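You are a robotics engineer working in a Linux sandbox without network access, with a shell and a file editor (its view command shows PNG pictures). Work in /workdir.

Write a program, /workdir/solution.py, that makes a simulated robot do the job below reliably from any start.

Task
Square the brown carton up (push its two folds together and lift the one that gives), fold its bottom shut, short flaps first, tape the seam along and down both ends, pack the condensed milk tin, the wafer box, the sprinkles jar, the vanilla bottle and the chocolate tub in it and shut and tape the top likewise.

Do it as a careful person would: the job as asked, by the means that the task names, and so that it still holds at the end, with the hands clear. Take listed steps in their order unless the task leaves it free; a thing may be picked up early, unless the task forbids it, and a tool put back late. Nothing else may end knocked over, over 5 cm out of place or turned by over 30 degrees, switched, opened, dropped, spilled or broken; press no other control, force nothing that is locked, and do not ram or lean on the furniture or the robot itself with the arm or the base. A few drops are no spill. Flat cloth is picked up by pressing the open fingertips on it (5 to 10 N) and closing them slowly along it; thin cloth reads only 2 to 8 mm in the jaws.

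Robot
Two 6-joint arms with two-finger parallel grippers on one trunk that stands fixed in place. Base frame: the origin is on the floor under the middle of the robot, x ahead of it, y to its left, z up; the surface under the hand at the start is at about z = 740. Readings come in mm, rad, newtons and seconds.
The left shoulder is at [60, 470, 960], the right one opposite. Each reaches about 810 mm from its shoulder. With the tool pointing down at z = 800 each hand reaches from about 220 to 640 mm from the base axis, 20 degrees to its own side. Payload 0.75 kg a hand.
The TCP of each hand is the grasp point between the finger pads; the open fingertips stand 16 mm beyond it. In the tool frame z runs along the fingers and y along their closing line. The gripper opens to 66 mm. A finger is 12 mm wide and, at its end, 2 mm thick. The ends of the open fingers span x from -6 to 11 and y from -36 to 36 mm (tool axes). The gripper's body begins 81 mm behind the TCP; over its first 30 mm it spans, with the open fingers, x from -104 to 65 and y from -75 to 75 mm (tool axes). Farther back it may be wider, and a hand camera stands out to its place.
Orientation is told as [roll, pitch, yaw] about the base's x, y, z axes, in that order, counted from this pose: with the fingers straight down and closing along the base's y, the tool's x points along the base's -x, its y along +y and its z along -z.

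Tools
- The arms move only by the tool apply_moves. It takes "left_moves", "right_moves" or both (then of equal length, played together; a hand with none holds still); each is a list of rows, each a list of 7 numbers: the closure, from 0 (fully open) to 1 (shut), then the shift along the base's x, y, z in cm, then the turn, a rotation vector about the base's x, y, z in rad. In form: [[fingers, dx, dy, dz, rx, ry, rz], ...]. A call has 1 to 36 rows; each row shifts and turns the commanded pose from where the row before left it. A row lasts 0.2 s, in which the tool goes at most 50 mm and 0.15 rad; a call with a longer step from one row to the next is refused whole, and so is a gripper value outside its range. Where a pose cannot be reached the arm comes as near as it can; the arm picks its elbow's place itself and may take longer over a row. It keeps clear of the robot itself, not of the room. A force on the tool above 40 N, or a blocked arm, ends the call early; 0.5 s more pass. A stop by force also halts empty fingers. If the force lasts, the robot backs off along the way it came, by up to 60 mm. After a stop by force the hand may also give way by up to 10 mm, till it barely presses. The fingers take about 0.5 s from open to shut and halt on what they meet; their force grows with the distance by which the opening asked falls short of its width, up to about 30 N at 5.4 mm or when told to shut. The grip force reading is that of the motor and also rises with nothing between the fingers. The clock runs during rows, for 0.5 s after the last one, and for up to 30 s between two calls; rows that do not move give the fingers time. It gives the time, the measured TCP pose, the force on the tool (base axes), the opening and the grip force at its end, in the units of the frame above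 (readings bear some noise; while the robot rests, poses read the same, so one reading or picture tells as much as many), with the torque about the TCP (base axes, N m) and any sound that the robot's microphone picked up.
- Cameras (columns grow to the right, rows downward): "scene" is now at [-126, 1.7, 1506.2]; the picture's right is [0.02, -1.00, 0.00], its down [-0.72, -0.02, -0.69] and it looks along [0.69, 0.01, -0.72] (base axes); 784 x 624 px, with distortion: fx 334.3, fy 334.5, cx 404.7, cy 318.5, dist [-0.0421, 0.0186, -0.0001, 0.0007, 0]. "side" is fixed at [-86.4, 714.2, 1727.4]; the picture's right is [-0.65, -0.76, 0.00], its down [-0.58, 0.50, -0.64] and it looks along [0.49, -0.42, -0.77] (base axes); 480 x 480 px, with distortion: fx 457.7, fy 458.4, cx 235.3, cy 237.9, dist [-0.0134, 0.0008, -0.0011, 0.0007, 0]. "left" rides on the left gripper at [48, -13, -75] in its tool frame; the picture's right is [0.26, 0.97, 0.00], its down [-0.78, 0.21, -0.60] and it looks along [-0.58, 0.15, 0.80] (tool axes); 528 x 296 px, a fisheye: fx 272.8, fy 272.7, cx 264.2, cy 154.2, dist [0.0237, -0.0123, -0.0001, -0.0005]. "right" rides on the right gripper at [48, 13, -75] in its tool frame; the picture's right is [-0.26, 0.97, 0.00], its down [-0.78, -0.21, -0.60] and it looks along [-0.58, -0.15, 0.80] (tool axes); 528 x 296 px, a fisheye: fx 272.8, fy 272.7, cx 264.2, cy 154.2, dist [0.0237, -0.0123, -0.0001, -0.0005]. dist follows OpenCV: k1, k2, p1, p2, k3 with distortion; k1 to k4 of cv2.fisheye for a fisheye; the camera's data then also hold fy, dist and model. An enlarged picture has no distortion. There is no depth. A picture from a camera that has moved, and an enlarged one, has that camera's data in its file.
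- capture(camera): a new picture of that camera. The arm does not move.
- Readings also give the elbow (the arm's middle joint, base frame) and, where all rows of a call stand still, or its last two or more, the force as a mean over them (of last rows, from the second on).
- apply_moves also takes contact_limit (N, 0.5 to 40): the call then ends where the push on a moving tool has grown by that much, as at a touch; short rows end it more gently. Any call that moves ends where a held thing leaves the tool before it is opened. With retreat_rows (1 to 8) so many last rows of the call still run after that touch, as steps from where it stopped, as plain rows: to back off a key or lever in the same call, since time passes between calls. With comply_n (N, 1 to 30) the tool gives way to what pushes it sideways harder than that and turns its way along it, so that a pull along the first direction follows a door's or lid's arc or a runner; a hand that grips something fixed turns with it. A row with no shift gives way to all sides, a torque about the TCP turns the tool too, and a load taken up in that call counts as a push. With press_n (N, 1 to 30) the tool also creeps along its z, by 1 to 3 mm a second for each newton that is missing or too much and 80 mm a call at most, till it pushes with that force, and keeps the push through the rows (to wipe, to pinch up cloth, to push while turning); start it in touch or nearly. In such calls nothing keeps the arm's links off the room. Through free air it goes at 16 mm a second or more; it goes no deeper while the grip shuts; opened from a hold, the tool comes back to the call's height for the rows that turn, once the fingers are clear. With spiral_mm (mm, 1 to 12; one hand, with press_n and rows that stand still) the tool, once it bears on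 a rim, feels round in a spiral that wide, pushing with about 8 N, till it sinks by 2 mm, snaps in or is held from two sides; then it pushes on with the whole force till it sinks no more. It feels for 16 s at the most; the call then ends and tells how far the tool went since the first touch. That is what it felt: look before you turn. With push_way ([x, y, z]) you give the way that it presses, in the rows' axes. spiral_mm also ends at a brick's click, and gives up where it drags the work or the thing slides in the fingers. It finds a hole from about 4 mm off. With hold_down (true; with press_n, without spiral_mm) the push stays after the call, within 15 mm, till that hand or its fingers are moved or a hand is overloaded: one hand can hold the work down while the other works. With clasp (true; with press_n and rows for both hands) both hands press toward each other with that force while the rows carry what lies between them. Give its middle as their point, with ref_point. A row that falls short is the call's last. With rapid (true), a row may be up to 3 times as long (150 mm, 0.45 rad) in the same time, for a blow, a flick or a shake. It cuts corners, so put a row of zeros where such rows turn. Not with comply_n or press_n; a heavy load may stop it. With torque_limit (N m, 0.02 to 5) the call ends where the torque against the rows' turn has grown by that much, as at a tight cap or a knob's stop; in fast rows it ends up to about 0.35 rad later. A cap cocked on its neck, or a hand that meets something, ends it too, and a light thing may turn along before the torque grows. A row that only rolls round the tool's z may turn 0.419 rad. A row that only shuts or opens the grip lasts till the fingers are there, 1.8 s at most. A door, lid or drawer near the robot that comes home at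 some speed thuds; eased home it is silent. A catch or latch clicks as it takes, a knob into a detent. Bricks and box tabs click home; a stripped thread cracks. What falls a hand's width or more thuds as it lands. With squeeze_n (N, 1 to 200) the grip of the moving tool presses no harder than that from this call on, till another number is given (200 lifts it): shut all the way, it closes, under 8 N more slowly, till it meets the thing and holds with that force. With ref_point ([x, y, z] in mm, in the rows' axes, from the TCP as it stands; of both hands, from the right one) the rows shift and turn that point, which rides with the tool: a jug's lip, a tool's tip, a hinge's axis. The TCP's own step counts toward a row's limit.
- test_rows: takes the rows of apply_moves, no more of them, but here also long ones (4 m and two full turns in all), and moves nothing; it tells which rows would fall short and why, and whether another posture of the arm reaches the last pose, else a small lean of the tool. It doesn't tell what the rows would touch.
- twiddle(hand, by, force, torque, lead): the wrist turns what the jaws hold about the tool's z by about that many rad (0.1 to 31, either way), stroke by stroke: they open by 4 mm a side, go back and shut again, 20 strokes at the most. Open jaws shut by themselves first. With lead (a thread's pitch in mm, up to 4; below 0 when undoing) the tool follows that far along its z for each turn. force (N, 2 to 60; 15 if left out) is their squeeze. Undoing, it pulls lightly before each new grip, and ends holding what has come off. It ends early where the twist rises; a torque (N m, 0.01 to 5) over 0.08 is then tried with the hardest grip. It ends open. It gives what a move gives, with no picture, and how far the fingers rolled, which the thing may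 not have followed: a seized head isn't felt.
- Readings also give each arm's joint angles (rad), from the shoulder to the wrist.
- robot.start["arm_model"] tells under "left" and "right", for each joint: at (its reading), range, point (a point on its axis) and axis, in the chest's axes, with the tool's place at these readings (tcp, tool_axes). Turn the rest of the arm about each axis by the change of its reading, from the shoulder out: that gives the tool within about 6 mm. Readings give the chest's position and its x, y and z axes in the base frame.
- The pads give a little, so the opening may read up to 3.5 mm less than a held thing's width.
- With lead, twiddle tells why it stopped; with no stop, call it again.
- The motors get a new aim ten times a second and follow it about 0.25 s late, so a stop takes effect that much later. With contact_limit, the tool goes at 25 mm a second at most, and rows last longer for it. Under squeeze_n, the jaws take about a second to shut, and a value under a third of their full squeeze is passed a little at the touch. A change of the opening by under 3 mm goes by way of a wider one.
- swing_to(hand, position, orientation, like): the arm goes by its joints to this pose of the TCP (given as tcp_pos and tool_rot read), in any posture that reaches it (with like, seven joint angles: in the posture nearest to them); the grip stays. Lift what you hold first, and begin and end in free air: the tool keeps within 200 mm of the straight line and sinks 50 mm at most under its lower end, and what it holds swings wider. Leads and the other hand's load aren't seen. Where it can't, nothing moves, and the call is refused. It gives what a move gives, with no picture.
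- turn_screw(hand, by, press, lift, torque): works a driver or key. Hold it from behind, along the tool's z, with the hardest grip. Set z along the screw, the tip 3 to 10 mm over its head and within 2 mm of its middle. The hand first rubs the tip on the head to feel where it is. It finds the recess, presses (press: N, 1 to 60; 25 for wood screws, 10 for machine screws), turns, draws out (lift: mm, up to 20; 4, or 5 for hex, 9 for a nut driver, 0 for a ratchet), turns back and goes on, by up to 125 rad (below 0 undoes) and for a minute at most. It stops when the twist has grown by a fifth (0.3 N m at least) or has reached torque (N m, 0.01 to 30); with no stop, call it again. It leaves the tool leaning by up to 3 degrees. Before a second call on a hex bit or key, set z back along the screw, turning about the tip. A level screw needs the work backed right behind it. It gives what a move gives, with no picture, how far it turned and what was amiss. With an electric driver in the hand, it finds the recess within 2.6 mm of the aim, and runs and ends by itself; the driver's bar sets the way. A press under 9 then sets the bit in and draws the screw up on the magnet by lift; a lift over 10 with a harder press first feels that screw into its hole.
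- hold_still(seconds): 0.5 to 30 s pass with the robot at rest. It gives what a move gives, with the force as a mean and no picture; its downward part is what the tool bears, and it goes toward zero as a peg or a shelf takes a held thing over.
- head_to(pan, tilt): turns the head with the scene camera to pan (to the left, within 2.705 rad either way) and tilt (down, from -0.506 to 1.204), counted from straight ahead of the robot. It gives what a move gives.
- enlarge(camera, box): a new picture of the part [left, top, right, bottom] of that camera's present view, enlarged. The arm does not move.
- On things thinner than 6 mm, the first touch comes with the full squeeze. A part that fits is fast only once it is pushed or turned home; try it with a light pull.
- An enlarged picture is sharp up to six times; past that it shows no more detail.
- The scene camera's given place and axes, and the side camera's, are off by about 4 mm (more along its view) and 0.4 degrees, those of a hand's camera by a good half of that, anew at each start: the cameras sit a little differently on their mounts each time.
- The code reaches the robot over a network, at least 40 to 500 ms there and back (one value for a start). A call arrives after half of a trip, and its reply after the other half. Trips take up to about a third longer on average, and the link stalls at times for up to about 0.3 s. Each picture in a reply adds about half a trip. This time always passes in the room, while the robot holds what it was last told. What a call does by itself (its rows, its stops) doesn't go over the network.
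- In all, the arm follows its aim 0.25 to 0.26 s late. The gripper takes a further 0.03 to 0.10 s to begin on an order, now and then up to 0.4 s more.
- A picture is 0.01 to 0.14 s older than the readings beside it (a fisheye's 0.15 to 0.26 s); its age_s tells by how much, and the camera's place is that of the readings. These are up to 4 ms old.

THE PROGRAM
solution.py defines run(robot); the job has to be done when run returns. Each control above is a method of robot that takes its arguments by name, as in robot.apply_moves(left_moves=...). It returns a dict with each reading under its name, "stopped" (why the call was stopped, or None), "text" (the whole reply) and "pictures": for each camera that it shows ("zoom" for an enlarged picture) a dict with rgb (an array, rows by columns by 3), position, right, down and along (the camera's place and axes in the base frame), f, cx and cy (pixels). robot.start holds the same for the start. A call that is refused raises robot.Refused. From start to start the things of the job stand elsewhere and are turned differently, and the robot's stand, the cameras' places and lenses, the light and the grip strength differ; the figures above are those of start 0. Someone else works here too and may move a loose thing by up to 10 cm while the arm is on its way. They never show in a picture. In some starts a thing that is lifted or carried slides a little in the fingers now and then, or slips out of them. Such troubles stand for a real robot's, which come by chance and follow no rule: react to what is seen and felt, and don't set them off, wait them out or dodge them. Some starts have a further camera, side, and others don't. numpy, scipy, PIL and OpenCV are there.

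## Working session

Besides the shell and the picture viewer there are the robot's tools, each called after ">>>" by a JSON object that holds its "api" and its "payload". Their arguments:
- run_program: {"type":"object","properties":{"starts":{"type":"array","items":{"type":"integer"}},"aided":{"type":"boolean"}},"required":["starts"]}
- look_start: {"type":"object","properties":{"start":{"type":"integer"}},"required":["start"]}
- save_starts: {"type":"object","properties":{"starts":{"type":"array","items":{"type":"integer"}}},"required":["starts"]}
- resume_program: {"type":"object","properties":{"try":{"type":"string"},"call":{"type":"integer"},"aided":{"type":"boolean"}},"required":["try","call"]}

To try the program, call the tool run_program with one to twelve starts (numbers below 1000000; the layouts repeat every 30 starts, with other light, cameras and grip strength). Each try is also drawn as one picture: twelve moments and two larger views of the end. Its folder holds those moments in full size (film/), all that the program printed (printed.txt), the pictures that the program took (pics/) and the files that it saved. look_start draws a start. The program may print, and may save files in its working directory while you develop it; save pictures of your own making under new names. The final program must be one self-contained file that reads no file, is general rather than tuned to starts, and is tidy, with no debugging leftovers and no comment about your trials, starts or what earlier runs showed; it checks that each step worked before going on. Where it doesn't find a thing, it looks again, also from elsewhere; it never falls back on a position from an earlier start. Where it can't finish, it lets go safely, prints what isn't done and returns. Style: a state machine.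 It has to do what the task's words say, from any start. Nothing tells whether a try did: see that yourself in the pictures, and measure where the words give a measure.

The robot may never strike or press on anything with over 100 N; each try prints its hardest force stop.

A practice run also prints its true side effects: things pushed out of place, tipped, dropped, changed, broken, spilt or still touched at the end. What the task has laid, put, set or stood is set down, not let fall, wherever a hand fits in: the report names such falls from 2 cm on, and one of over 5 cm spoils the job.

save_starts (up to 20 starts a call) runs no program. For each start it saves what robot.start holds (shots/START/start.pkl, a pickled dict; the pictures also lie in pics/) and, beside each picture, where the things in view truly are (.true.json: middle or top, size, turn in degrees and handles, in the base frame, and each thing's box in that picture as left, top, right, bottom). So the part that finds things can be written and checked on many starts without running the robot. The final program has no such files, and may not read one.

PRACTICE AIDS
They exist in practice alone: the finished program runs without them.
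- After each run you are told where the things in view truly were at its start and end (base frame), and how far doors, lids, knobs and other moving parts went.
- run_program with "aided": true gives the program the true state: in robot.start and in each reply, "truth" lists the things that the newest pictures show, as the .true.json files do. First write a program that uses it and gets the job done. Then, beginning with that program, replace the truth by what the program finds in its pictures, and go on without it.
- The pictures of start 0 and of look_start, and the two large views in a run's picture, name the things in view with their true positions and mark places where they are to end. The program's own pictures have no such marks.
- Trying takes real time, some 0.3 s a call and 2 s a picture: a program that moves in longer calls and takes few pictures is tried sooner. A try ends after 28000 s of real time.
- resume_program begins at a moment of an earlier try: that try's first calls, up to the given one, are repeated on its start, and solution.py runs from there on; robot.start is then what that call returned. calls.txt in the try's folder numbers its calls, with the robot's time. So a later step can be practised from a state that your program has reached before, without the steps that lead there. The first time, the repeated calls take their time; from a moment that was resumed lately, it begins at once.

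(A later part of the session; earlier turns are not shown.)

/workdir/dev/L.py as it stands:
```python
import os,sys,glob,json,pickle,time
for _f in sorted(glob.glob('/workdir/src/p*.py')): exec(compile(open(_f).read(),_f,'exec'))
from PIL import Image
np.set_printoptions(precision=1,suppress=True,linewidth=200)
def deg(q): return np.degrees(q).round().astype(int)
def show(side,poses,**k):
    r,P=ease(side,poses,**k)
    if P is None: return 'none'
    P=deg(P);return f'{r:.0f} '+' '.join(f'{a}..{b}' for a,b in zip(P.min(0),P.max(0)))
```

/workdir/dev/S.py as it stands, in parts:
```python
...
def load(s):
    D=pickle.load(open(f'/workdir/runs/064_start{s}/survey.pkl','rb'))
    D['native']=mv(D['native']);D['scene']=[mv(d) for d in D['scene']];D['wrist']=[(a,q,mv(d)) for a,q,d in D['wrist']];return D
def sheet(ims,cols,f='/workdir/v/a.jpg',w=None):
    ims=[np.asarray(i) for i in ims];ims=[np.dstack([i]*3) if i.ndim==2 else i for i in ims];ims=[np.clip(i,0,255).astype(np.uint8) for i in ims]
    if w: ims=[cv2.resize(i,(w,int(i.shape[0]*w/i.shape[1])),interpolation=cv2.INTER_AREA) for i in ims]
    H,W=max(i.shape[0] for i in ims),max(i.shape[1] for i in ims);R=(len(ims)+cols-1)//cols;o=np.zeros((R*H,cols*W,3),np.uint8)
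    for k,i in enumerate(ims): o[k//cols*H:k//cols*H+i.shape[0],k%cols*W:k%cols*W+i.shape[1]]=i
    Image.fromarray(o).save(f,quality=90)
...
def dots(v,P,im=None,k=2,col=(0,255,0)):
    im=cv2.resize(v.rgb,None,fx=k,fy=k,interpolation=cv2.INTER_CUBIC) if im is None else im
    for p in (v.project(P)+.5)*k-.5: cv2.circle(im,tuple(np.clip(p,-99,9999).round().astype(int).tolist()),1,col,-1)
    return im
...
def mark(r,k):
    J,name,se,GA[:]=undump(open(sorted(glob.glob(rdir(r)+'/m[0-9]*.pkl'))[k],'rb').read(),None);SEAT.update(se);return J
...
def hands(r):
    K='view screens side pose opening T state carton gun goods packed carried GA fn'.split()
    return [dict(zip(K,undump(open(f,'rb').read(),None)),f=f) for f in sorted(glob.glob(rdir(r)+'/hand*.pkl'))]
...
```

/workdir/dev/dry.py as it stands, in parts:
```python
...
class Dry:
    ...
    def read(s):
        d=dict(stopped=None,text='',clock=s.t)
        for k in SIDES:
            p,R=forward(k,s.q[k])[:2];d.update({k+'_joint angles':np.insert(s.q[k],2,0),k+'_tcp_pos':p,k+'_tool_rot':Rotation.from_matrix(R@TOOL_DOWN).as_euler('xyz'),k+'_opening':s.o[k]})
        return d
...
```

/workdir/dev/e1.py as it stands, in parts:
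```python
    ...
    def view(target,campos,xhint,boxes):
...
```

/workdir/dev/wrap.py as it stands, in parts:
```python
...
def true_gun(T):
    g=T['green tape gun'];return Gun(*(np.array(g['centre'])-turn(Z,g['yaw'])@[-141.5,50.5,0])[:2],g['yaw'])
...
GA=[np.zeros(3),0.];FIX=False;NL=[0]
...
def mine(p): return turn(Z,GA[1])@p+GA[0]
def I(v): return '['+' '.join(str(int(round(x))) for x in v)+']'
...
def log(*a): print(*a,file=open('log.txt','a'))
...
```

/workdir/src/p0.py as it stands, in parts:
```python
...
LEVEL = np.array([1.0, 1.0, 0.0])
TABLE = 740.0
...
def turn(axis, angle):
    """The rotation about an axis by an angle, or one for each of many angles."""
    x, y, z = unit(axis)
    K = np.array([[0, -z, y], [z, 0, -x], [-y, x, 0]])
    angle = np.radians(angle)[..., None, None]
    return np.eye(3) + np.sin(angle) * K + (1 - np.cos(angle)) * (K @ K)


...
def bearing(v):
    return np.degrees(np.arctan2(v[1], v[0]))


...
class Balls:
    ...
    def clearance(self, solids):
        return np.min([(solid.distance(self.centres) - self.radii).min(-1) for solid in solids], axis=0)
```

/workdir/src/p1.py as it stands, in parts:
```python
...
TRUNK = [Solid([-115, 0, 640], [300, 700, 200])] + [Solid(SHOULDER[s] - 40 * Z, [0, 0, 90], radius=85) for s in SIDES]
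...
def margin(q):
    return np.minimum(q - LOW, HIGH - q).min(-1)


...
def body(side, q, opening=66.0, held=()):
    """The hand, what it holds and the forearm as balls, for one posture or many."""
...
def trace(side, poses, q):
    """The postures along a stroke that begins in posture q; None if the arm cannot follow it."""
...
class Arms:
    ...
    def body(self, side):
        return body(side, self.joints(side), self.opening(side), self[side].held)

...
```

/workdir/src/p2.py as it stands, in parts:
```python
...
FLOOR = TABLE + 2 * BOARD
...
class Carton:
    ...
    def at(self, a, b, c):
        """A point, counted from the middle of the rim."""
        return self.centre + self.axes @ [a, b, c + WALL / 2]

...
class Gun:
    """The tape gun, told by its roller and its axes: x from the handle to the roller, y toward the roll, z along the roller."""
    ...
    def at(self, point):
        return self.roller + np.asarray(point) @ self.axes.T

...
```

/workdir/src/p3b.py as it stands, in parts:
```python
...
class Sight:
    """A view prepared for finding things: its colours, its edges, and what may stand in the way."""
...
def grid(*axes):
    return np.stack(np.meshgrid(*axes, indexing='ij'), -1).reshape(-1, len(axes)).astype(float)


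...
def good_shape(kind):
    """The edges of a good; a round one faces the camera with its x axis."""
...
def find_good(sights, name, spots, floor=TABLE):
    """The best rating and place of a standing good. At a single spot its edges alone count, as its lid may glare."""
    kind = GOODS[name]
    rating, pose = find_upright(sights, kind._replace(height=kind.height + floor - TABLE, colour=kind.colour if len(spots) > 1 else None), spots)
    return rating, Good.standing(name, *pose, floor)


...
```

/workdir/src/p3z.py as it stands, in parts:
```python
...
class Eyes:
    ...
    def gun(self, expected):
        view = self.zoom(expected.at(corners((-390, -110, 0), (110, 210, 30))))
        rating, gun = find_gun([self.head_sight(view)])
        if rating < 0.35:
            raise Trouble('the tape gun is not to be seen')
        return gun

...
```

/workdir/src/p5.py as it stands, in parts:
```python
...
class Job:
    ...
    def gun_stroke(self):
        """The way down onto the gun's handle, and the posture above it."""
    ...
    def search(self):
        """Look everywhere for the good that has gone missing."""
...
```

View /workdir/v/a.jpg

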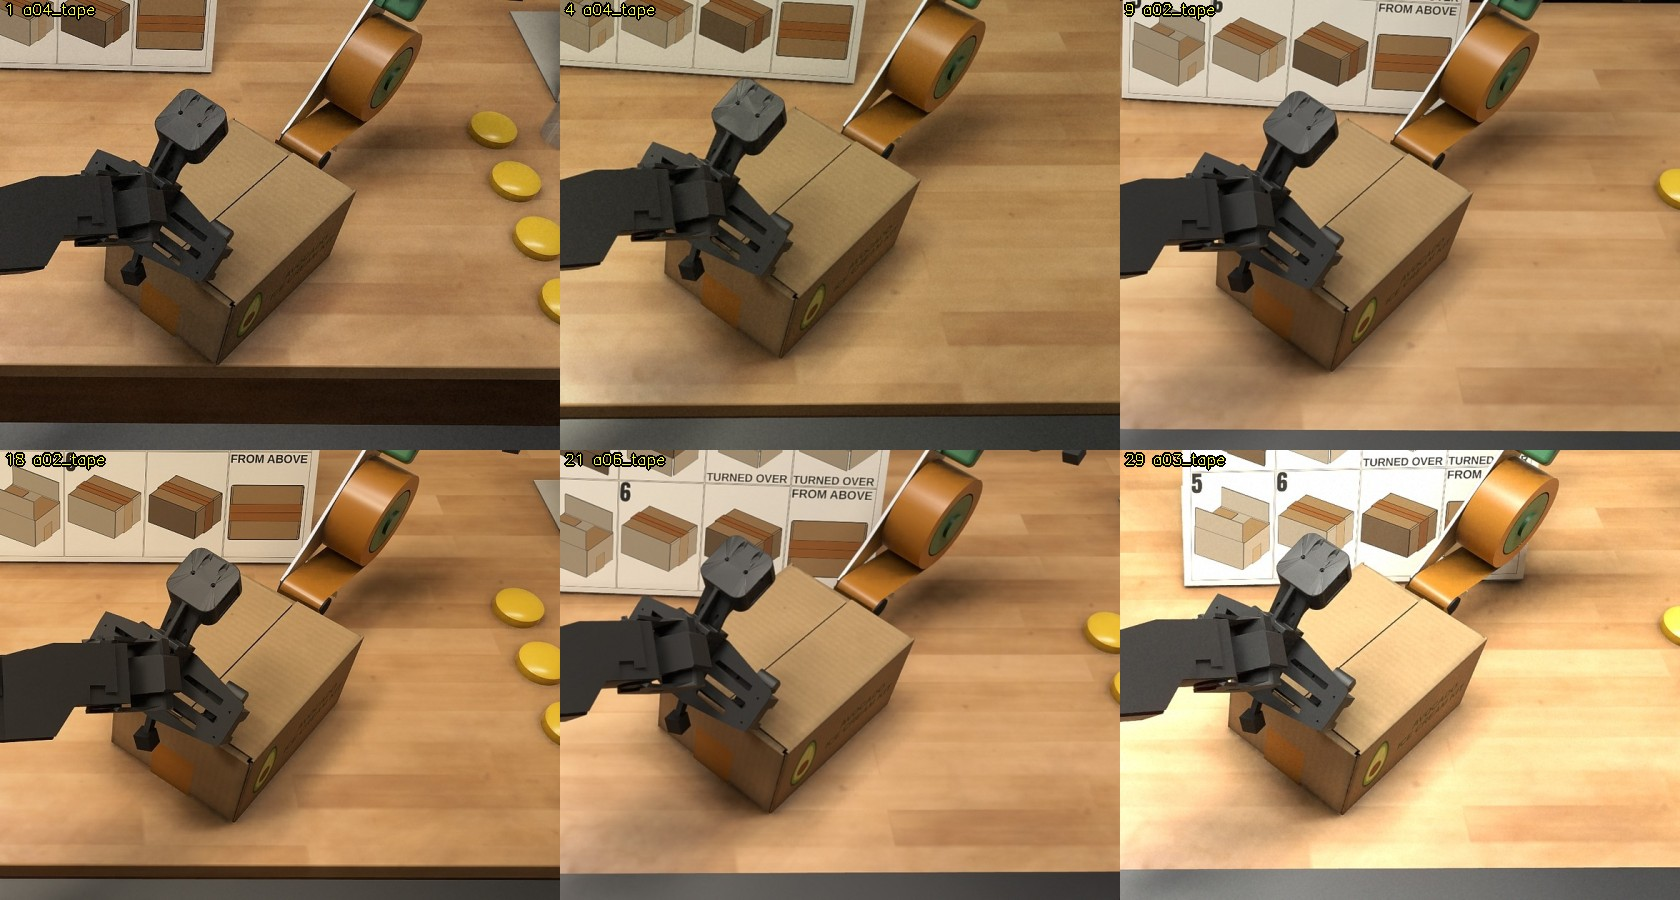

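```bash
cd /workdir; grep -v again runs/071_start21/log.txt | grep -n "bottle@" | sed -n 9,40p | cut -c1-150; grep -n -E "take (right|left)" runs/071_start21/printed.txt | cut -c1-150; echo; grep -v again runs/071_start18/log.txt | grep -E "box@|box\[" | sed -n 19,34p | cut -c1-150; grep -n -E "take (right|left)" runs/071_start18/printed.txt runs/071_start1/printed.txt -h| cut -c1-150
```

```text
178:725 pack r:e[1 -1 -2] o21 C[401 -174 797] y-47 th93 f[-61 -57 -60 -62] bottle@[5 3 24]t1
179:728 pack r:e[3 1 9] o21 C[401 -174 797] y-47 th93 f[-61 -58 -60 -62] bottle@[4 4 24]t1
180:729 pack r:e[6 5 24] o21 C[401 -174 797] y-47 th93 f[-61 -58 -60 -62] bottle@[4 5 24]t1
181:734 recover r:e[1 1 0] o21 C[401 -174 797] y-47 th93 f[-61 -58 -60 -62] bottle@[5 4 23]t0
182:736 recover r:e[2 -1 -1] o21 C[401 -174 797] y-47 th93 f[-61 -57 -60 -62] bottle@[5 4 23]t0
183:742 recover r:e[1 0 4] o21 C[401 -174 797] y-47 th93 f[-61 -58 -60 -62] bottle@[6 -2 23]t0
184:743 recover r:e[2 1 9] o21 C[401 -174 798] y-47 th93 f[-61 -58 -60 -62] bottle@[7 -1 23]t0
185:744 recover r:e[3 7 24] o21 C[401 -174 798] y-47 th93 f[-61 -58 -60 -62] bottle@[7 -3 23]t0
186:747 recover r:e[4 7 24] o56 C[401 -174 798] y-47 th93 f[-61 -58 -60 -62] bottle@[7 -3 23]t0
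187:752 recover r:e[-1 0 1] o56 C[401 -174 797] y-47 th93 f[-61 -58 -60 -62] bottle@[16 -5 97]t0
188:753 recover r:e[-1 1 1] o56 C[401 -174 797] y-47 th93 f[-61 -58 -60 -62] bottle@[16 -5 98]t0
189:756 recover r:e[1 -1 -1] o56 C[401 -174 797] y-47 th93 f[-61 -58 -60 -62] bottle@[3 7 19]t0
190:757 recover r:e[1 -1 -1] o56 C[401 -174 797] y-47 th93 f[-61 -58 -60 -62] bottle@[2 7 13]t0
191:758 recover r:e[2 0 -1] o56 C[401 -173 797] y-47 th93 f[-61 -58 -60 -62] bottle@[0 6 -1]t0
192:760 recover r:e[2 -1 -2] o56 C[401 -174 797] y-47 th93 f[-61 -58 -60 -62] bottle@[0 7 -2]t0
198:784 pack r:e[2 0 1] o34 C[401 -174 798] y-47 th93 f[-61 -58 -60 -62] bottle@[3 -1 5]t1
199:787 pack r:e[1 0 1] o21 C[401 -174 797] y-47 th93 f[-61 -58 -60 -62] bottle@[7 -2 23]t0
200:792 pack r:e[1 1 -1] o21 C[401 -174 797] y-47 th93 f[-61 -57 -60 -62] bottle@[6 3 24]t1
201:794 pack r:e[4 1 8] o21 C[401 -174 797] y-47 th93 f[-61 -58 -60 -62] bottle@[6 3 23]t0
202:796 pack r:e[7 6 24] o21 C[401 -174 797] y-47 th93 f[-61 -58 -60 -62] bottle@[7 6 21]t4
203:801 recover r:e[0 0 -1] o21 C[401 -174 797] y-47 th93 f[-61 -58 -60 -62] bottle@[6 5 21]t2
204:803 recover r:e[2 -1 0] o21 C[401 -174 797] y-47 th93 f[-61 -57 -60 -62] bottle@[6 5 21]t2
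205:809 recover r:e[0 2 3] o21 C[401 -174 798] y-47 th93 f[-61 -58 -60 -62] bottle@[8 0 21]t3
206:810 recover r:e[1 4 7] o21 C[401 -174 798] y-47 th93 f[-61 -58 -60 -62] bottle@[8 -1 21]t2
207:811 recover r:e[1 7 21] o21 C[401 -174 798] y-47 th93 f[-61 -58 -60 -62] bottle@[8 -2 20]t1
208:814 recover r:e[1 8 22] o56 C[401 -174 798] y-47 th93 f[-61 -58 -60 -62] bottle@[9 -2 20]t0
209:819 recover r:e[-1 1 0] o56 C[401 -174 797] y-47 th93 f[-61 -58 -60 -62] bottle@[18 -5 95]t0
210:820 recover r:e[-1 2 3] o56 C[401 -174 797] y-47 th93 f[-61 -58 -60 -62] bottle@[19 -6 97]t0
211:822 recover r:e[0 2 -2] o56 C[401 -174 798] y-47 th93 f[-61 -58 -60 -62] bottle@[6 5 17]t0
212:823 recover r:e[0 1 -1] o56 C[401 -174 798] y-47 th93 f[-61 -58 -60 -62] bottle@[6 6 13]t0
213:825 recover r:e[0 0 -2] o56 C[401 -173 797] y-47 th93 f[-61 -58 -58 -62] bottle@[2 7 -3]t0
214:826 recover r:e[1 -1 -3] o56 C[401 -173 797] y-47 th93 f[-61 -58 -58 -62] bottle@[3 8 -4]t0
3:   take left wafer box 0 [ 2.7 -1. ]1 make_room t146 
30:   take right wafer box 5 [ 0.3 -0.7]   packed 0.49 [-2.4 -4.7]22 pack t519 
31:   take left condensed milk tin 0 [1.3 0. ]23 pack t548 
32:   take right condensed milk tin 0 [ 0.7 -0.6]   packed 0.35 [-1.  -3.3]24 pack t588 
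33:   take left sprinkles jar 0 [ 1.  -0.7]25 pack t622 
34:   take right sprinkles jar 0 [ 0.3 -0.7]   packed 0.45 [-3.3 -3.3]26 pack t661 
35:   take left vanilla bottle 0 [ 0.3 -0.6]27 pack t693  bottle[-4 4 0]t0
36:   take right vanilla bottle 10 [0.  0.3]   TROUBLE pack the vanilla bottle does not go down into its place bottle@[4 5 24]t1
43:   take right vanilla bottle 10 [0.3 0.3]   TROUBLE pack the vanilla bottle does not go down into its place bottle@[7 6 21]t4
50:   take right vanilla bottle 10 [ 0.  -0.3]   packed 0.41 [-0.3 -3.3]36 pack t875 
51:   take left chocolate tub 50 [0.6 0. ]37 pack t907 
52:   take right chocolate tub 5 [ 1.3 -0.7]   packed 0.41 [ 1. -2.]38 pack t944 

602 pack l:e[-1 0 -1] o34 C[398 -166 798] y-44 th93 f[-62 -58 -58 -62] box@[-1 -1 -3]t1
604 pack l:e[-1 1 -3] o34 C[398 -166 798] y-44 th93 f[-62 -58 -58 -62] box@[-2 -2 -4]t1
606 pack l:e[-1 1 -3] o58 C[398 -166 798] y-44 th93 f[-62 -58 -58 -62] box@[-2 -2 -3]t0
621 pack l:e[-1 -1 0] o34 C[398 -166 798] y-44 th93 f[-62 -58 -58 -62] box@[0 -1 -3]t1
622 pack l:e[0 -2 1] o34 C[398 -166 797] y-44 th93 f[-62 -58 -58 -62] box@[1 -1 -3]t1
623 pack l:e[1 -2 3] o34 C[398 -166 797] y-44 th93 f[-62 -58 -58 -62] box@[0 -2 -3]t2
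624 pack l:e[0 0 -2] o34 C[398 -166 798] y-44 th93 f[-62 -58 -58 -62] box@[0 -1 -3]t1
625 pack l:e[0 1 -3] o34 C[398 -166 798] y-44 th93 f[-62 -58 -58 -62] box@[1 -2 -3]t1
627 pack l:e[-1 2 -5] o58 C[398 -166 798] y-44 th93 f[-62 -58 -58 -62] box@[0 0 -5]t0
641 pack l:e[-1 0 -1] o34 C[398 -166 798] y-44 th93 f[-62 -58 -58 -62] box@[0 -2 -3]t1
642 pack l:e[0 -1 1] o34 C[398 -166 798] y-44 th93 f[-62 -58 -58 -62] box@[0 -3 -1]t1
644 pack l:e[-1 -1 -1] o34 C[398 -166 798] y-44 th93 f[-62 -58 -58 -62] box@[1 -2 -2]t1
645 pack l:e[-1 -1 -2] o34 C[398 -166 798] y-44 th93 f[-62 -58 -58 -62] box@[1 -2 -2]t0
646 pack l:e[-2 0 -2] o34 C[398 -166 798] y-44 th93 f[-62 -58 -58 -62] box@[0 -1 -2]t0
648 pack l:e[-1 -1 -2] o58 C[398 -166 798] y-44 th93 f[-62 -58 -58 -62] box@[1 -2 -2]t0
663 pack l:e[1 -2 -1] o34 C[398 -166 798] y-44 th93 f[-62 -58 -58 -62] box@[0 -2 -4]t1
4:   take left vanilla bottle 0 [-11.4  -1. ]1 make_room t105  bottle[11 2 0]t0
6:   take left vanilla bottle 0 [-9.7 -1. ]2 make_room t116  bottle[9 2 0]t0
7:   take left vanilla bottle 0 [0.6 0.3]3 make_room t138 
8:   take left wafer box 40 [ 1.3 -0.3]4 make_room t162 
36:   take right vanilla bottle 10 [-0.3  0.7]   packed 0.35 [ 3.  -2.7]26 pack t497 
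37:   take left condensed milk tin 0 [ 2.3 -0.7]27 pack t521 
38:   take right condensed milk tin 5 [ 0. -1.]   packed 0.35 [-1.4 -0.7]28 pack t550 
39:   take left wafer box 30 [ 1.6 -0.3]29 pack t581  box[-3 -4 0]t0
40:   take left wafer box 0 [1.3 0.3]30 pack t607 
41:   take left wafer box 0 [1.3 0.3]31 pack t628 
42:   take left wafer box 0 [1.3 0.3]32 pack t649 
43:   take left wafer box 0 [1.3 0.3]33 pack t670 
44:   take left wafer box 0 [1.3 0.3]34 pack t692 
45:   take left wafer box 0 [1.6 0.3]35 pack t714 
46:   take left wafer box 0 [1.  0.6]36 pack t734  box[-4 2 0]t0
47:   take left wafer box 0 [1.3 0.3]37 pack t754 
48:   take right wafer box 5 [0.6 0.3]   packed 0.18 [7.7 2.3]38 pack t784  box[-26 12 0]t14
49:   take left sprinkles jar 5 [2.6 0. ]39 pack t813  box[-26 12 0]t14
50:   take right sprinkles jar 5 [0.3 0.6]   packed 0.39 [-0.3  2.3]40 pack t847  box[-26 12 0]t14
51:   take left chocolate tub 0 [ 2.6 -0.3]41 pack t871  box[-26 12 0]t14
52:   take right chocolate tub 10 [-0.3  0.7]   packed 0.27 [-0.6  0.6]42 pack t898  box[-26 12 0]t13
3:   take left sprinkles jar 0 [-0.6  1. ]1 make_room t129 
4:   take left condensed milk tin 0 [0. 0.]2 make_room t152  tin[-3 5 0]t0
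37:   take left condensed milk tin 0 [0.3 0. ]   why  the commanded pose is now the measured one
45:   take left condensed milk tin 0 [ 1. -1.]32 pack t597 
46:   take right condensed milk tin 10 [-0.3 -0.7]   packed 0.36 [-0.7  0.7]33 pack t628 
47:   take left wafer box 30 [0.6 2. ]34 pack t654  box[-4 4 0]t0
48:   take right wafer box 10 [1.  0.3]   packed 0.22 [ 9.3 12.3]35 pack t684  box[-15 -17 0]t0
49:   take left vanilla bottle 0 [0.3 0.3]36 pack t716  box[-15 -17 0]t0
50:   take right vanilla bottle 10 [ 0.3 -0.7]   packed 0.40 [ 2.6 -4. ]37 pack t745  box[-15 -17 0]t0
51:   take left chocolate tub 15 [1.7 0. ]38 pack t790  box[-15 -17 0]t0 tub[-4 4 0]t0
52:   take right chocolate tub 10 [0.  0.6]   packed 0.22 [-2.  -1.7]39 pack t825  box[-15 -17 0]t0
53:   take left sprinkles jar 0 [0.7 0.3]40 pack t874  box[-15 -17 0]t0 jar[-2 4 0]t0
54:   take right sprinkles jar 10 [1. 0.]   packed 0.43 [-0.7 -5. ]41 pack t939  box[-13 -18 0]t0
```

```bash
cd /workdir && grep -v again runs/071_start23/log.txt | grep -E "take_gun|recover" | head -22 | cut -c1-150;  grep -v again runs/071_start18/log.txt | grep -E "put_gun|recover" | tail -12 | cut -c1-90; python3 - <<'E'
exec(open('/workdir/dev/S.py').read())
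for s in range(30):
    T={t['name']:t for f in glob.glob(f'shots/{s}/**/*.true.json',recursive=True) for t in (lambda j:j if isinstance(j,list) else j.get('things'))(json.load(open(f)))}
    g=T.get('green tape gun');print(s,g and (I(true_gun(T).at(Gun.HANDLE)[:2]),round(g['yaw'])),end='; ')
for k in (14,17,18,19,20,21,22,23,24):
    J=mark('71_23',k);print(k,J.gun.at(Gun.HANDLE),J.gun.yaw)
E
```

```text
347 take_gun r:e[-1 1 0] o53 C[402 -176 871] y-48 th87 f[90 90 90 90]
351 take_gun r:e[0 0 0] o53 C[402 -177 871] y-48 th87 f[90 90 90 90]
354 take_gun r:e[-2 1 -1] o53 C[402 -177 871] y-48 th87 f[90 90 90 90]
356 take_gun r:e[1 -1 0] o53 C[402 -177 871] y-48 th87 f[90 90 90 90]
358 take_gun r:e[2 -2 0] o24 C[402 -177 871] y-48 th87 f[90 90 90 90]
361 take_gun r:e[0 0 1] o0 C[402 -177 871] y-48 th87 f[90 90 89 89] gun@[-11 -17 -67]
366 recover l:e[-1 -1 3] o66 C[402 -178 871] y-48 th87 f[89 89 53 53] gun@[-11 -15 -67]
367 recover r:e[0 -1 0] o26 C[402 -178 871] y-48 th87 f[89 89 53 53] gun[-22 -8 0]t0
369 recover r:e[1 0 0] o26 C[402 -178 871] y-48 th87 f[89 89 53 53] gun[-22 -8 0]t0
374 recover l:e[3 -1 -2] o66 C[402 -178 871] y-48 th87 f[90 92 90 88] gun[-22 -8 0]t0
376 recover r:e[1 -1 0] o26 C[402 -178 871] y-48 th87 f[90 92 90 88] gun[-22 -8 0]t0
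384 recover r:e[1 -1 -1] o26 C[402 -178 871] y-48 th87 f[90 89 90 53] gun[-22 -8 0]t0
401 take_gun r:e[-1 0 -1] o26 C[403 -181 871] y-48 th87 f[90 90 90 90]
404 take_gun r:e[0 1 -1] o53 C[403 -181 871] y-48 th87 f[90 90 90 90]
407 take_gun r:e[-1 0 -1] o53 C[403 -181 871] y-48 th87 f[90 90 90 90]
408 take_gun r:e[1 0 59] o53 C[403 -181 871] y-48 th87 f[90 90 90 90]
412 recover l:e[0 -1 2] o66 C[405 -182 871] y-48 th87 f[89 89 53 53]
414 recover r:e[1 1 -1] o53 C[405 -182 871] y-48 th87 f[89 89 53 53]
419 recover l:e[1 0 1] o66 C[404 -181 871] y-48 th87 f[90 92 90 88]
421 recover r:e[1 -1 0] o53 C[404 -181 871] y-48 th87 f[90 92 90 88]
429 recover r:e[0 -1 0] o53 C[405 -182 871] y-48 th87 f[90 89 90 53]
447 take_gun r:e[0 1 0] o53 C[406 -185 871] y-48 th87 f[90 90 90 90]
381 put_gun_back r:e[0 1 -1] o53 C[413 -170 871] y-46 th87 f[90 90 90 88]
1064 put_gun_back r:e[1 3 -1] o22 C[406 -163 797] y-41 th93 f[90 90 92 90] tin[7 2 0]t0 bo
1066 put_gun_back r:e[-10 22 64] o22 C[406 -163 797] y-41 th93 f[90 90 92 90] tin[7 2 0]t0
1069 recover r:e[0 0 -6] o22 C[406 -163 797] y-41 th93 f[90 90 90 90] tin[7 2 0]t0 box[-17
1071 recover r:e[1 1 -1] o22 C[406 -163 797] y-41 th93 f[90 90 92 90] tin[7 2 0]t0 box[-17
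1072 recover r:e[1 0 -2] o22 C[406 -163 797] y-41 th93 f[90 90 92 90] tin[7 2 0]t0 box[-17
1074 recover r:e[1 0 2] o22 C[406 -163 797] y-41 th93 f[90 85 92 88] tin[7 2 0]t0 box[-17 
1075 recover r:e[2 0 3] o22 C[406 -163 797] y-41 th93 f[90 85 92 88] tin[7 2 0]t0 box[-17 
1077 recover r:e[0 -1 1] o53 C[406 -163 797] y-41 th93 f[90 85 92 88] tin[7 2 0]t0 box[-17
1078 recover r:e[-1 -1 0] o53 C[406 -163 797] y-41 th93 f[90 90 92 90] tin[7 2 0]t0 box[-1
1079 recover r:e[0 1 1] o53 C[406 -163 797] y-41 th93 f[90 90 92 90] tin[7 2 0]t0 box[-17 
1087 recover r:e[0 0 1] o53 C[407 -164 797] y-42 th94 f[90 85 92 88] tin[7 2 0]t0 box[-17 
0 None; 1 None; 2 None; 3 None; 4 None; 5 None; 6 None; 7 None; 8 None; 9 None; 10 None; 11 None; 12 None; 13 None; 14 None; 15 None; 16 None; 17 None; 18 None; 19 None; 20 None; 21 None; 22 None; 23 None; 24 None; 25 None; 26 None; 27 None; 28 None; 29 None; 14 [ 364.7 -581.9  769. ] -1.375
17 [ 364.5 -584.3  769. ] -1.075
18 [ 342.7 -589.9  769. ] -3.625
19 [ 342.7 -589.9  769. ] -3.625
20 [ 342.7 -589.9  769. ] -3.625
21 [ 342.7 -592.   769. ] -3.475
22 [ 342.3 -589.9  769. ] -3.625
23 [ 342.3 -589.9  769. ] -3.625
24 [ 342.3 -589.9  769. ] -3.625
```

```bash
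cd /workdir && ls shots/0 shots/0/pics; head -c 300 shots/0/pics/*scene*.true.json; echo; grep -v again runs/071_start18/log.txt | awk '$1>755 && $1<790' | cut -c1-150; python3 - <<'E'
import glob,re
# changes of the in-hand offset during a carry
for f in sorted(glob.glob('/workdir/runs/0[67][0189]_*/log.txt')):
    last=None
    for l in open(f):
        m=re.search(r'(\w+)@\[(-?\d+) (-?\d+) (-?\d+)\](t\d+)?',l)
        if 'again' in l: continue
        if m:
            v=[int(x) for x in m.groups()[1:4]]
            if last and last[0]==m[1] and max(abs(a-b) for a,b in zip(v,last[1]))>(6 if m[1]!='gun' else 9) and 'recover' not in l: print(f.split('/')[3],l.split()[0],l.split()[1],re.findall(r' o\d+',l),m[1],last[1],v,m[5])
            last=m[1],v
        else: last=None
E
```

```text
shots/0:
pics
start.pkl

shots/0/pics:
000_left.json
000_left.png
000_left.true.json
000_right.json
000_right.png
000_right.true.json
000_scene.json
000_scene.png
000_scene.true.json
000_side.json
000_side.png
000_side.true.json
{"time_s": 0.0, "things": [{"name": "brown carton", "centre": [493.0, -44.0, 742.0], "size": [200.0, 111.0, 4.0], "yaw": -94.0, "tilt": 0, "foot_top_z": [740.0, 743.0]}, {"name": "condensed milk tin", "centre": [359.0, 205.0, 773.0], "size": [54.0, 54.0, 66.0], "yaw": -3.0, "tilt": 0, "foot_top_z": 
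758 pack l:e[1 1 0] o58 C[398 -167 797] y-44 th93 f[-62 -58 -58 -60]
764 pack r:e[-1 -1 -1] o66 C[398 -166 798] y-44 th93 f[-62 -58 -58 -62]
767 pack r:e[2 1 2] o66 C[398 -166 798] y-44 th93 f[-62 -58 -58 -62]
769 pack r:e[2 1 2] o37 C[398 -166 798] y-44 th93 f[-62 -58 -58 -62]
770 pack r:e[2 -1 2] o36 C[398 -166 798] y-44 th93 f[-62 -58 -58 -62] box@[2 4 2]t1
774 pack r:e[-3 1 -1] o36 C[398 -166 797] y-44 th93 f[-62 -58 -58 -60] box@[4 7 1]t10
776 pack r:e[1 -1 -1] o36 C[398 -166 797] y-44 th93 f[-62 -58 -58 -60] box@[4 6 2]t10
777 pack r:e[0 0 4] o36 C[398 -166 797] y-44 th93 f[-62 -58 -58 -60] box@[3 5 1]t9
780 pack r:e[0 0 4] o44 C[398 -166 797] y-44 th93 f[-62 -58 -58 -60] box@[3 8 1]t5
781 pack r:e[1 0 1] o44 C[398 -166 797] y-44 th93 f[-62 -58 -58 -60] box[7 -257 7]t14
782 pack r:e[1 0 3] o66 C[398 -166 797] y-44 th93 f[-62 -58 -58 -60] box[7 -257 7]t14
786 pack r:e[0 1 0] o66 C[398 -167 797] y-44 th93 f[-62 -58 -58 -60] box[-26 12 0]t14
068_start0 450 put_gun_back [' o22'] gun [4, -1, -5] [2, 0, 5] None
068_start1 449 put_gun_back [' o22'] gun [7, 0, -5] [7, 0, 5] None
068_start13 378 put_gun_back [' o22'] gun [2, 4, -5] [2, 1, 6] None
068_start13 461 put_gun_back [' o22'] gun [9, -2, 0] [6, 8, -6] None
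068_start13 464 put_gun_back [' o22'] gun [6, 8, -6] [7, 1, 7] None
069_start0 358 put_gun_back [' o22'] gun [2, 0, -4] [1, 0, 6] None
069_start0 520 pack [' o0'] tin [-1, 1, -3] [-193, -12, 873] t90
069_start15 804 pack [' o0'] jar [2, 1, 26] [-5, -3, 53] t0
069_start15 952 pack [' o0'] jar [-2, -3, 25] [-2, 9, 41] t0
069_start2 361 put_gun_back [' o22'] gun [12, -4, -5] [11, -1, 6] None
069_start21 375 put_gun_back [' o22'] gun [4, 0, -2] [5, 0, 8] None
069_start29 785 pack [' o43'] jar [1, 1, -4] [1, 2, 5] t2
069_start29 790 pack [' o52'] jar [2, 1, 5] [0, 1, -2] t0
070_start1 144 make_room [' o0'] tin [-1, -1, -2] [-2, -23, 29] t0
070_start23 121 make_room [' o0'] jar [1, 0, 14] [-2, -4, 33] t0
070_start23 196 make_room [' o58'] box [12, -1, 14] [-7, -2, 0] t0
071_start1 521 pack [' o0'] tin [-2, -1, -4] [-13, -36, 20] t0
071_start21 720 pack [' o21'] bottle [1, -2, -1] [6, -1, 24] t2
071_start21 787 pack [' o21'] bottle [3, -1, 5] [7, -2, 23] t0
071_start4 988 put_gun_back [' o22'] gun [3, -2, -2] [1, -1, 8] None
071_start9 614 pack [' o43'] jar [-1, 1, -2] [-2, 1, 7] t0
071_start9 618 pack [' o66'] jar [-2, 0, 6] [-1, 2, -1] t0
071_start9 916 put_gun_back [' o22'] gun [-1, 3, -8] [-2, 3, 3] None
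```

```bash
cd /workdir && python3 - <<'E'
exec(open('/workdir/dev/S.py').read())
J=mark('71_23',14)
for s in range(30):
    T={t['name']:t for f in glob.glob(f'shots/{s}/pics/*.true.json') for t in json.load(open(f))['things']}
    n=[k for k in T if 'tape' in k];print(s,n,end=';') if n else 0
for f in sorted(glob.glob('v/f*.pkl')):
    try: g=pickle.load(open(f,'rb'))[1]
    except Exception: continue
    J.gun=g;st,q=J.gun_stroke();p=trace('right',st,q);print(f,I(g.at(Gun.HANDLE)),round(g.yaw),body('right',p,50).clearance(TRUNK).min().round(),margin(p).min().round(2),I(np.degrees(p[-1])))
for k in (14,18):
    J=mark('71_23',k);st,q=J.gun_stroke();p=trace('right',st,q);print(body('right',p,50).clearance(TRUNK))
E
sed -n '/class View/,/class Table/p' src/p3.py | grep def
```

```text
v/f1.pkl [437 -424 769] 6 78.0 0.15 [4 24 143 -12 -31 -166]
v/f13.pkl [413 -392 769] 6 54.0 0.09 [12 23 147 -1 -34 -170]
v/f15.pkl [420 -510 769] -4 61.0 0.17 [-12 24 146 -19 -34 -165]
v/f18.pkl [379 -423 769] -1 19.0 0.16 [8 23 155 -1 -42 -166]
v/f19.pkl [401 -490 769] -10 42.0 0.09 [-4 23 151 -2 -37 -170]
v/f2.pkl [377 -479 769] 8 19.0 0.14 [-14 22 153 -31 -40 -167]
v/f21.pkl [366 -478 769] 7 8.0 0.11 [-14 22 156 -29 -42 -169]
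v/f23.pkl [365 -582 769] -1 5.0 0.23 [-37 23 149 -49 -39 -162]
v/f29.pkl [367 -455 769] 0 7.0 0.09 [-1 22 157 -8 -43 -170]
v/f4.pkl [369 -510 769] 8 11.0 0.16 [-23 22 153 -41 -40 -166]
v/f8.pkl [366 -468 769] 4 7.0 0.1 [-8 22 157 -20 -43 -169]
v/f9.pkl [365 -474 769] 5 6.0 0.1 [-11 22 156 -24 -43 -169]
[11.3  4.8  4.8  4.8]
[ -4.3 -17.2 -17.2 -17.2]
    def __init__(self, picture):
    def moved(self, step):
    def carried(self, old, new):
    def project(self, P):
    def on_level(self, pixels, z):
    def read(image, pixels):
    def sample(self, image, P):
    def scale(self, point):
def grain(rgb):
```

```bash
cd /workdir && cat > /tmp/t.py <<'E'
exec(open('/workdir/dev/S.py').read())
ims=[]
def show(r,k,name,floor=TABLE,at=None):
    h=hands(r)[k];GA[:]=h['GA'];S=Sight(h['view'],h['screens']);g=h['goods'][name];t=mine(h['T'][name]['centre'])
    rt,f=find_good([S],name,(g.centre if floor==TABLE else t)[None]*LEVEL,floor);rt2,f2=find_good([S],name,t*LEVEL+grid([0,1],[0],[0]),floor);print(r,k,h['fn'],rt,f.centre-t,rt2,f2.centre-t)
    sh=good_shape(f.kind)[:,0]@turn(Z,bearing(S.view.place-f.centre) if f.kind.radius else f.yaw).T+f.centre-f.kind.height/2*Z
    ims.append(dots(S.view,sh,k=1.5))
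show('71_18',0,'vanilla bottle');show('71_18',2,'vanilla bottle')
for r,n,i in (('71_1','wafer box',1),('71_4','sprinkles jar',0)):
    k=[j for j,h in enumerate(hands(r)) if h['fn']=='stow'][i];show(r,k,n,FLOOR)
sheet(ims,2)
E
python3 /tmp/t.py
```

```text
71_18 0 _at 0.26060451333762896 [-10.9  -1.8   0. ] 0.30489518132322 [ 1.3 -0.7  0. ]
71_18 2 _at 0.2994557295425396 [ 1.1 -0.2  0. ] 0.298193861717585 [ 1.  -0.3  0. ]
71_1 11 stow 0.19135816666435404 [ 0.1 -1.3  0. ] 0.19156094851746325 [ 0.1 -1.2  0. ]
71_4 6 stow 0.16780572755905213 [ 1.3  0.3 -0.5] 0.16780572755905213 [ 1.3  0.3 -0.5]
```

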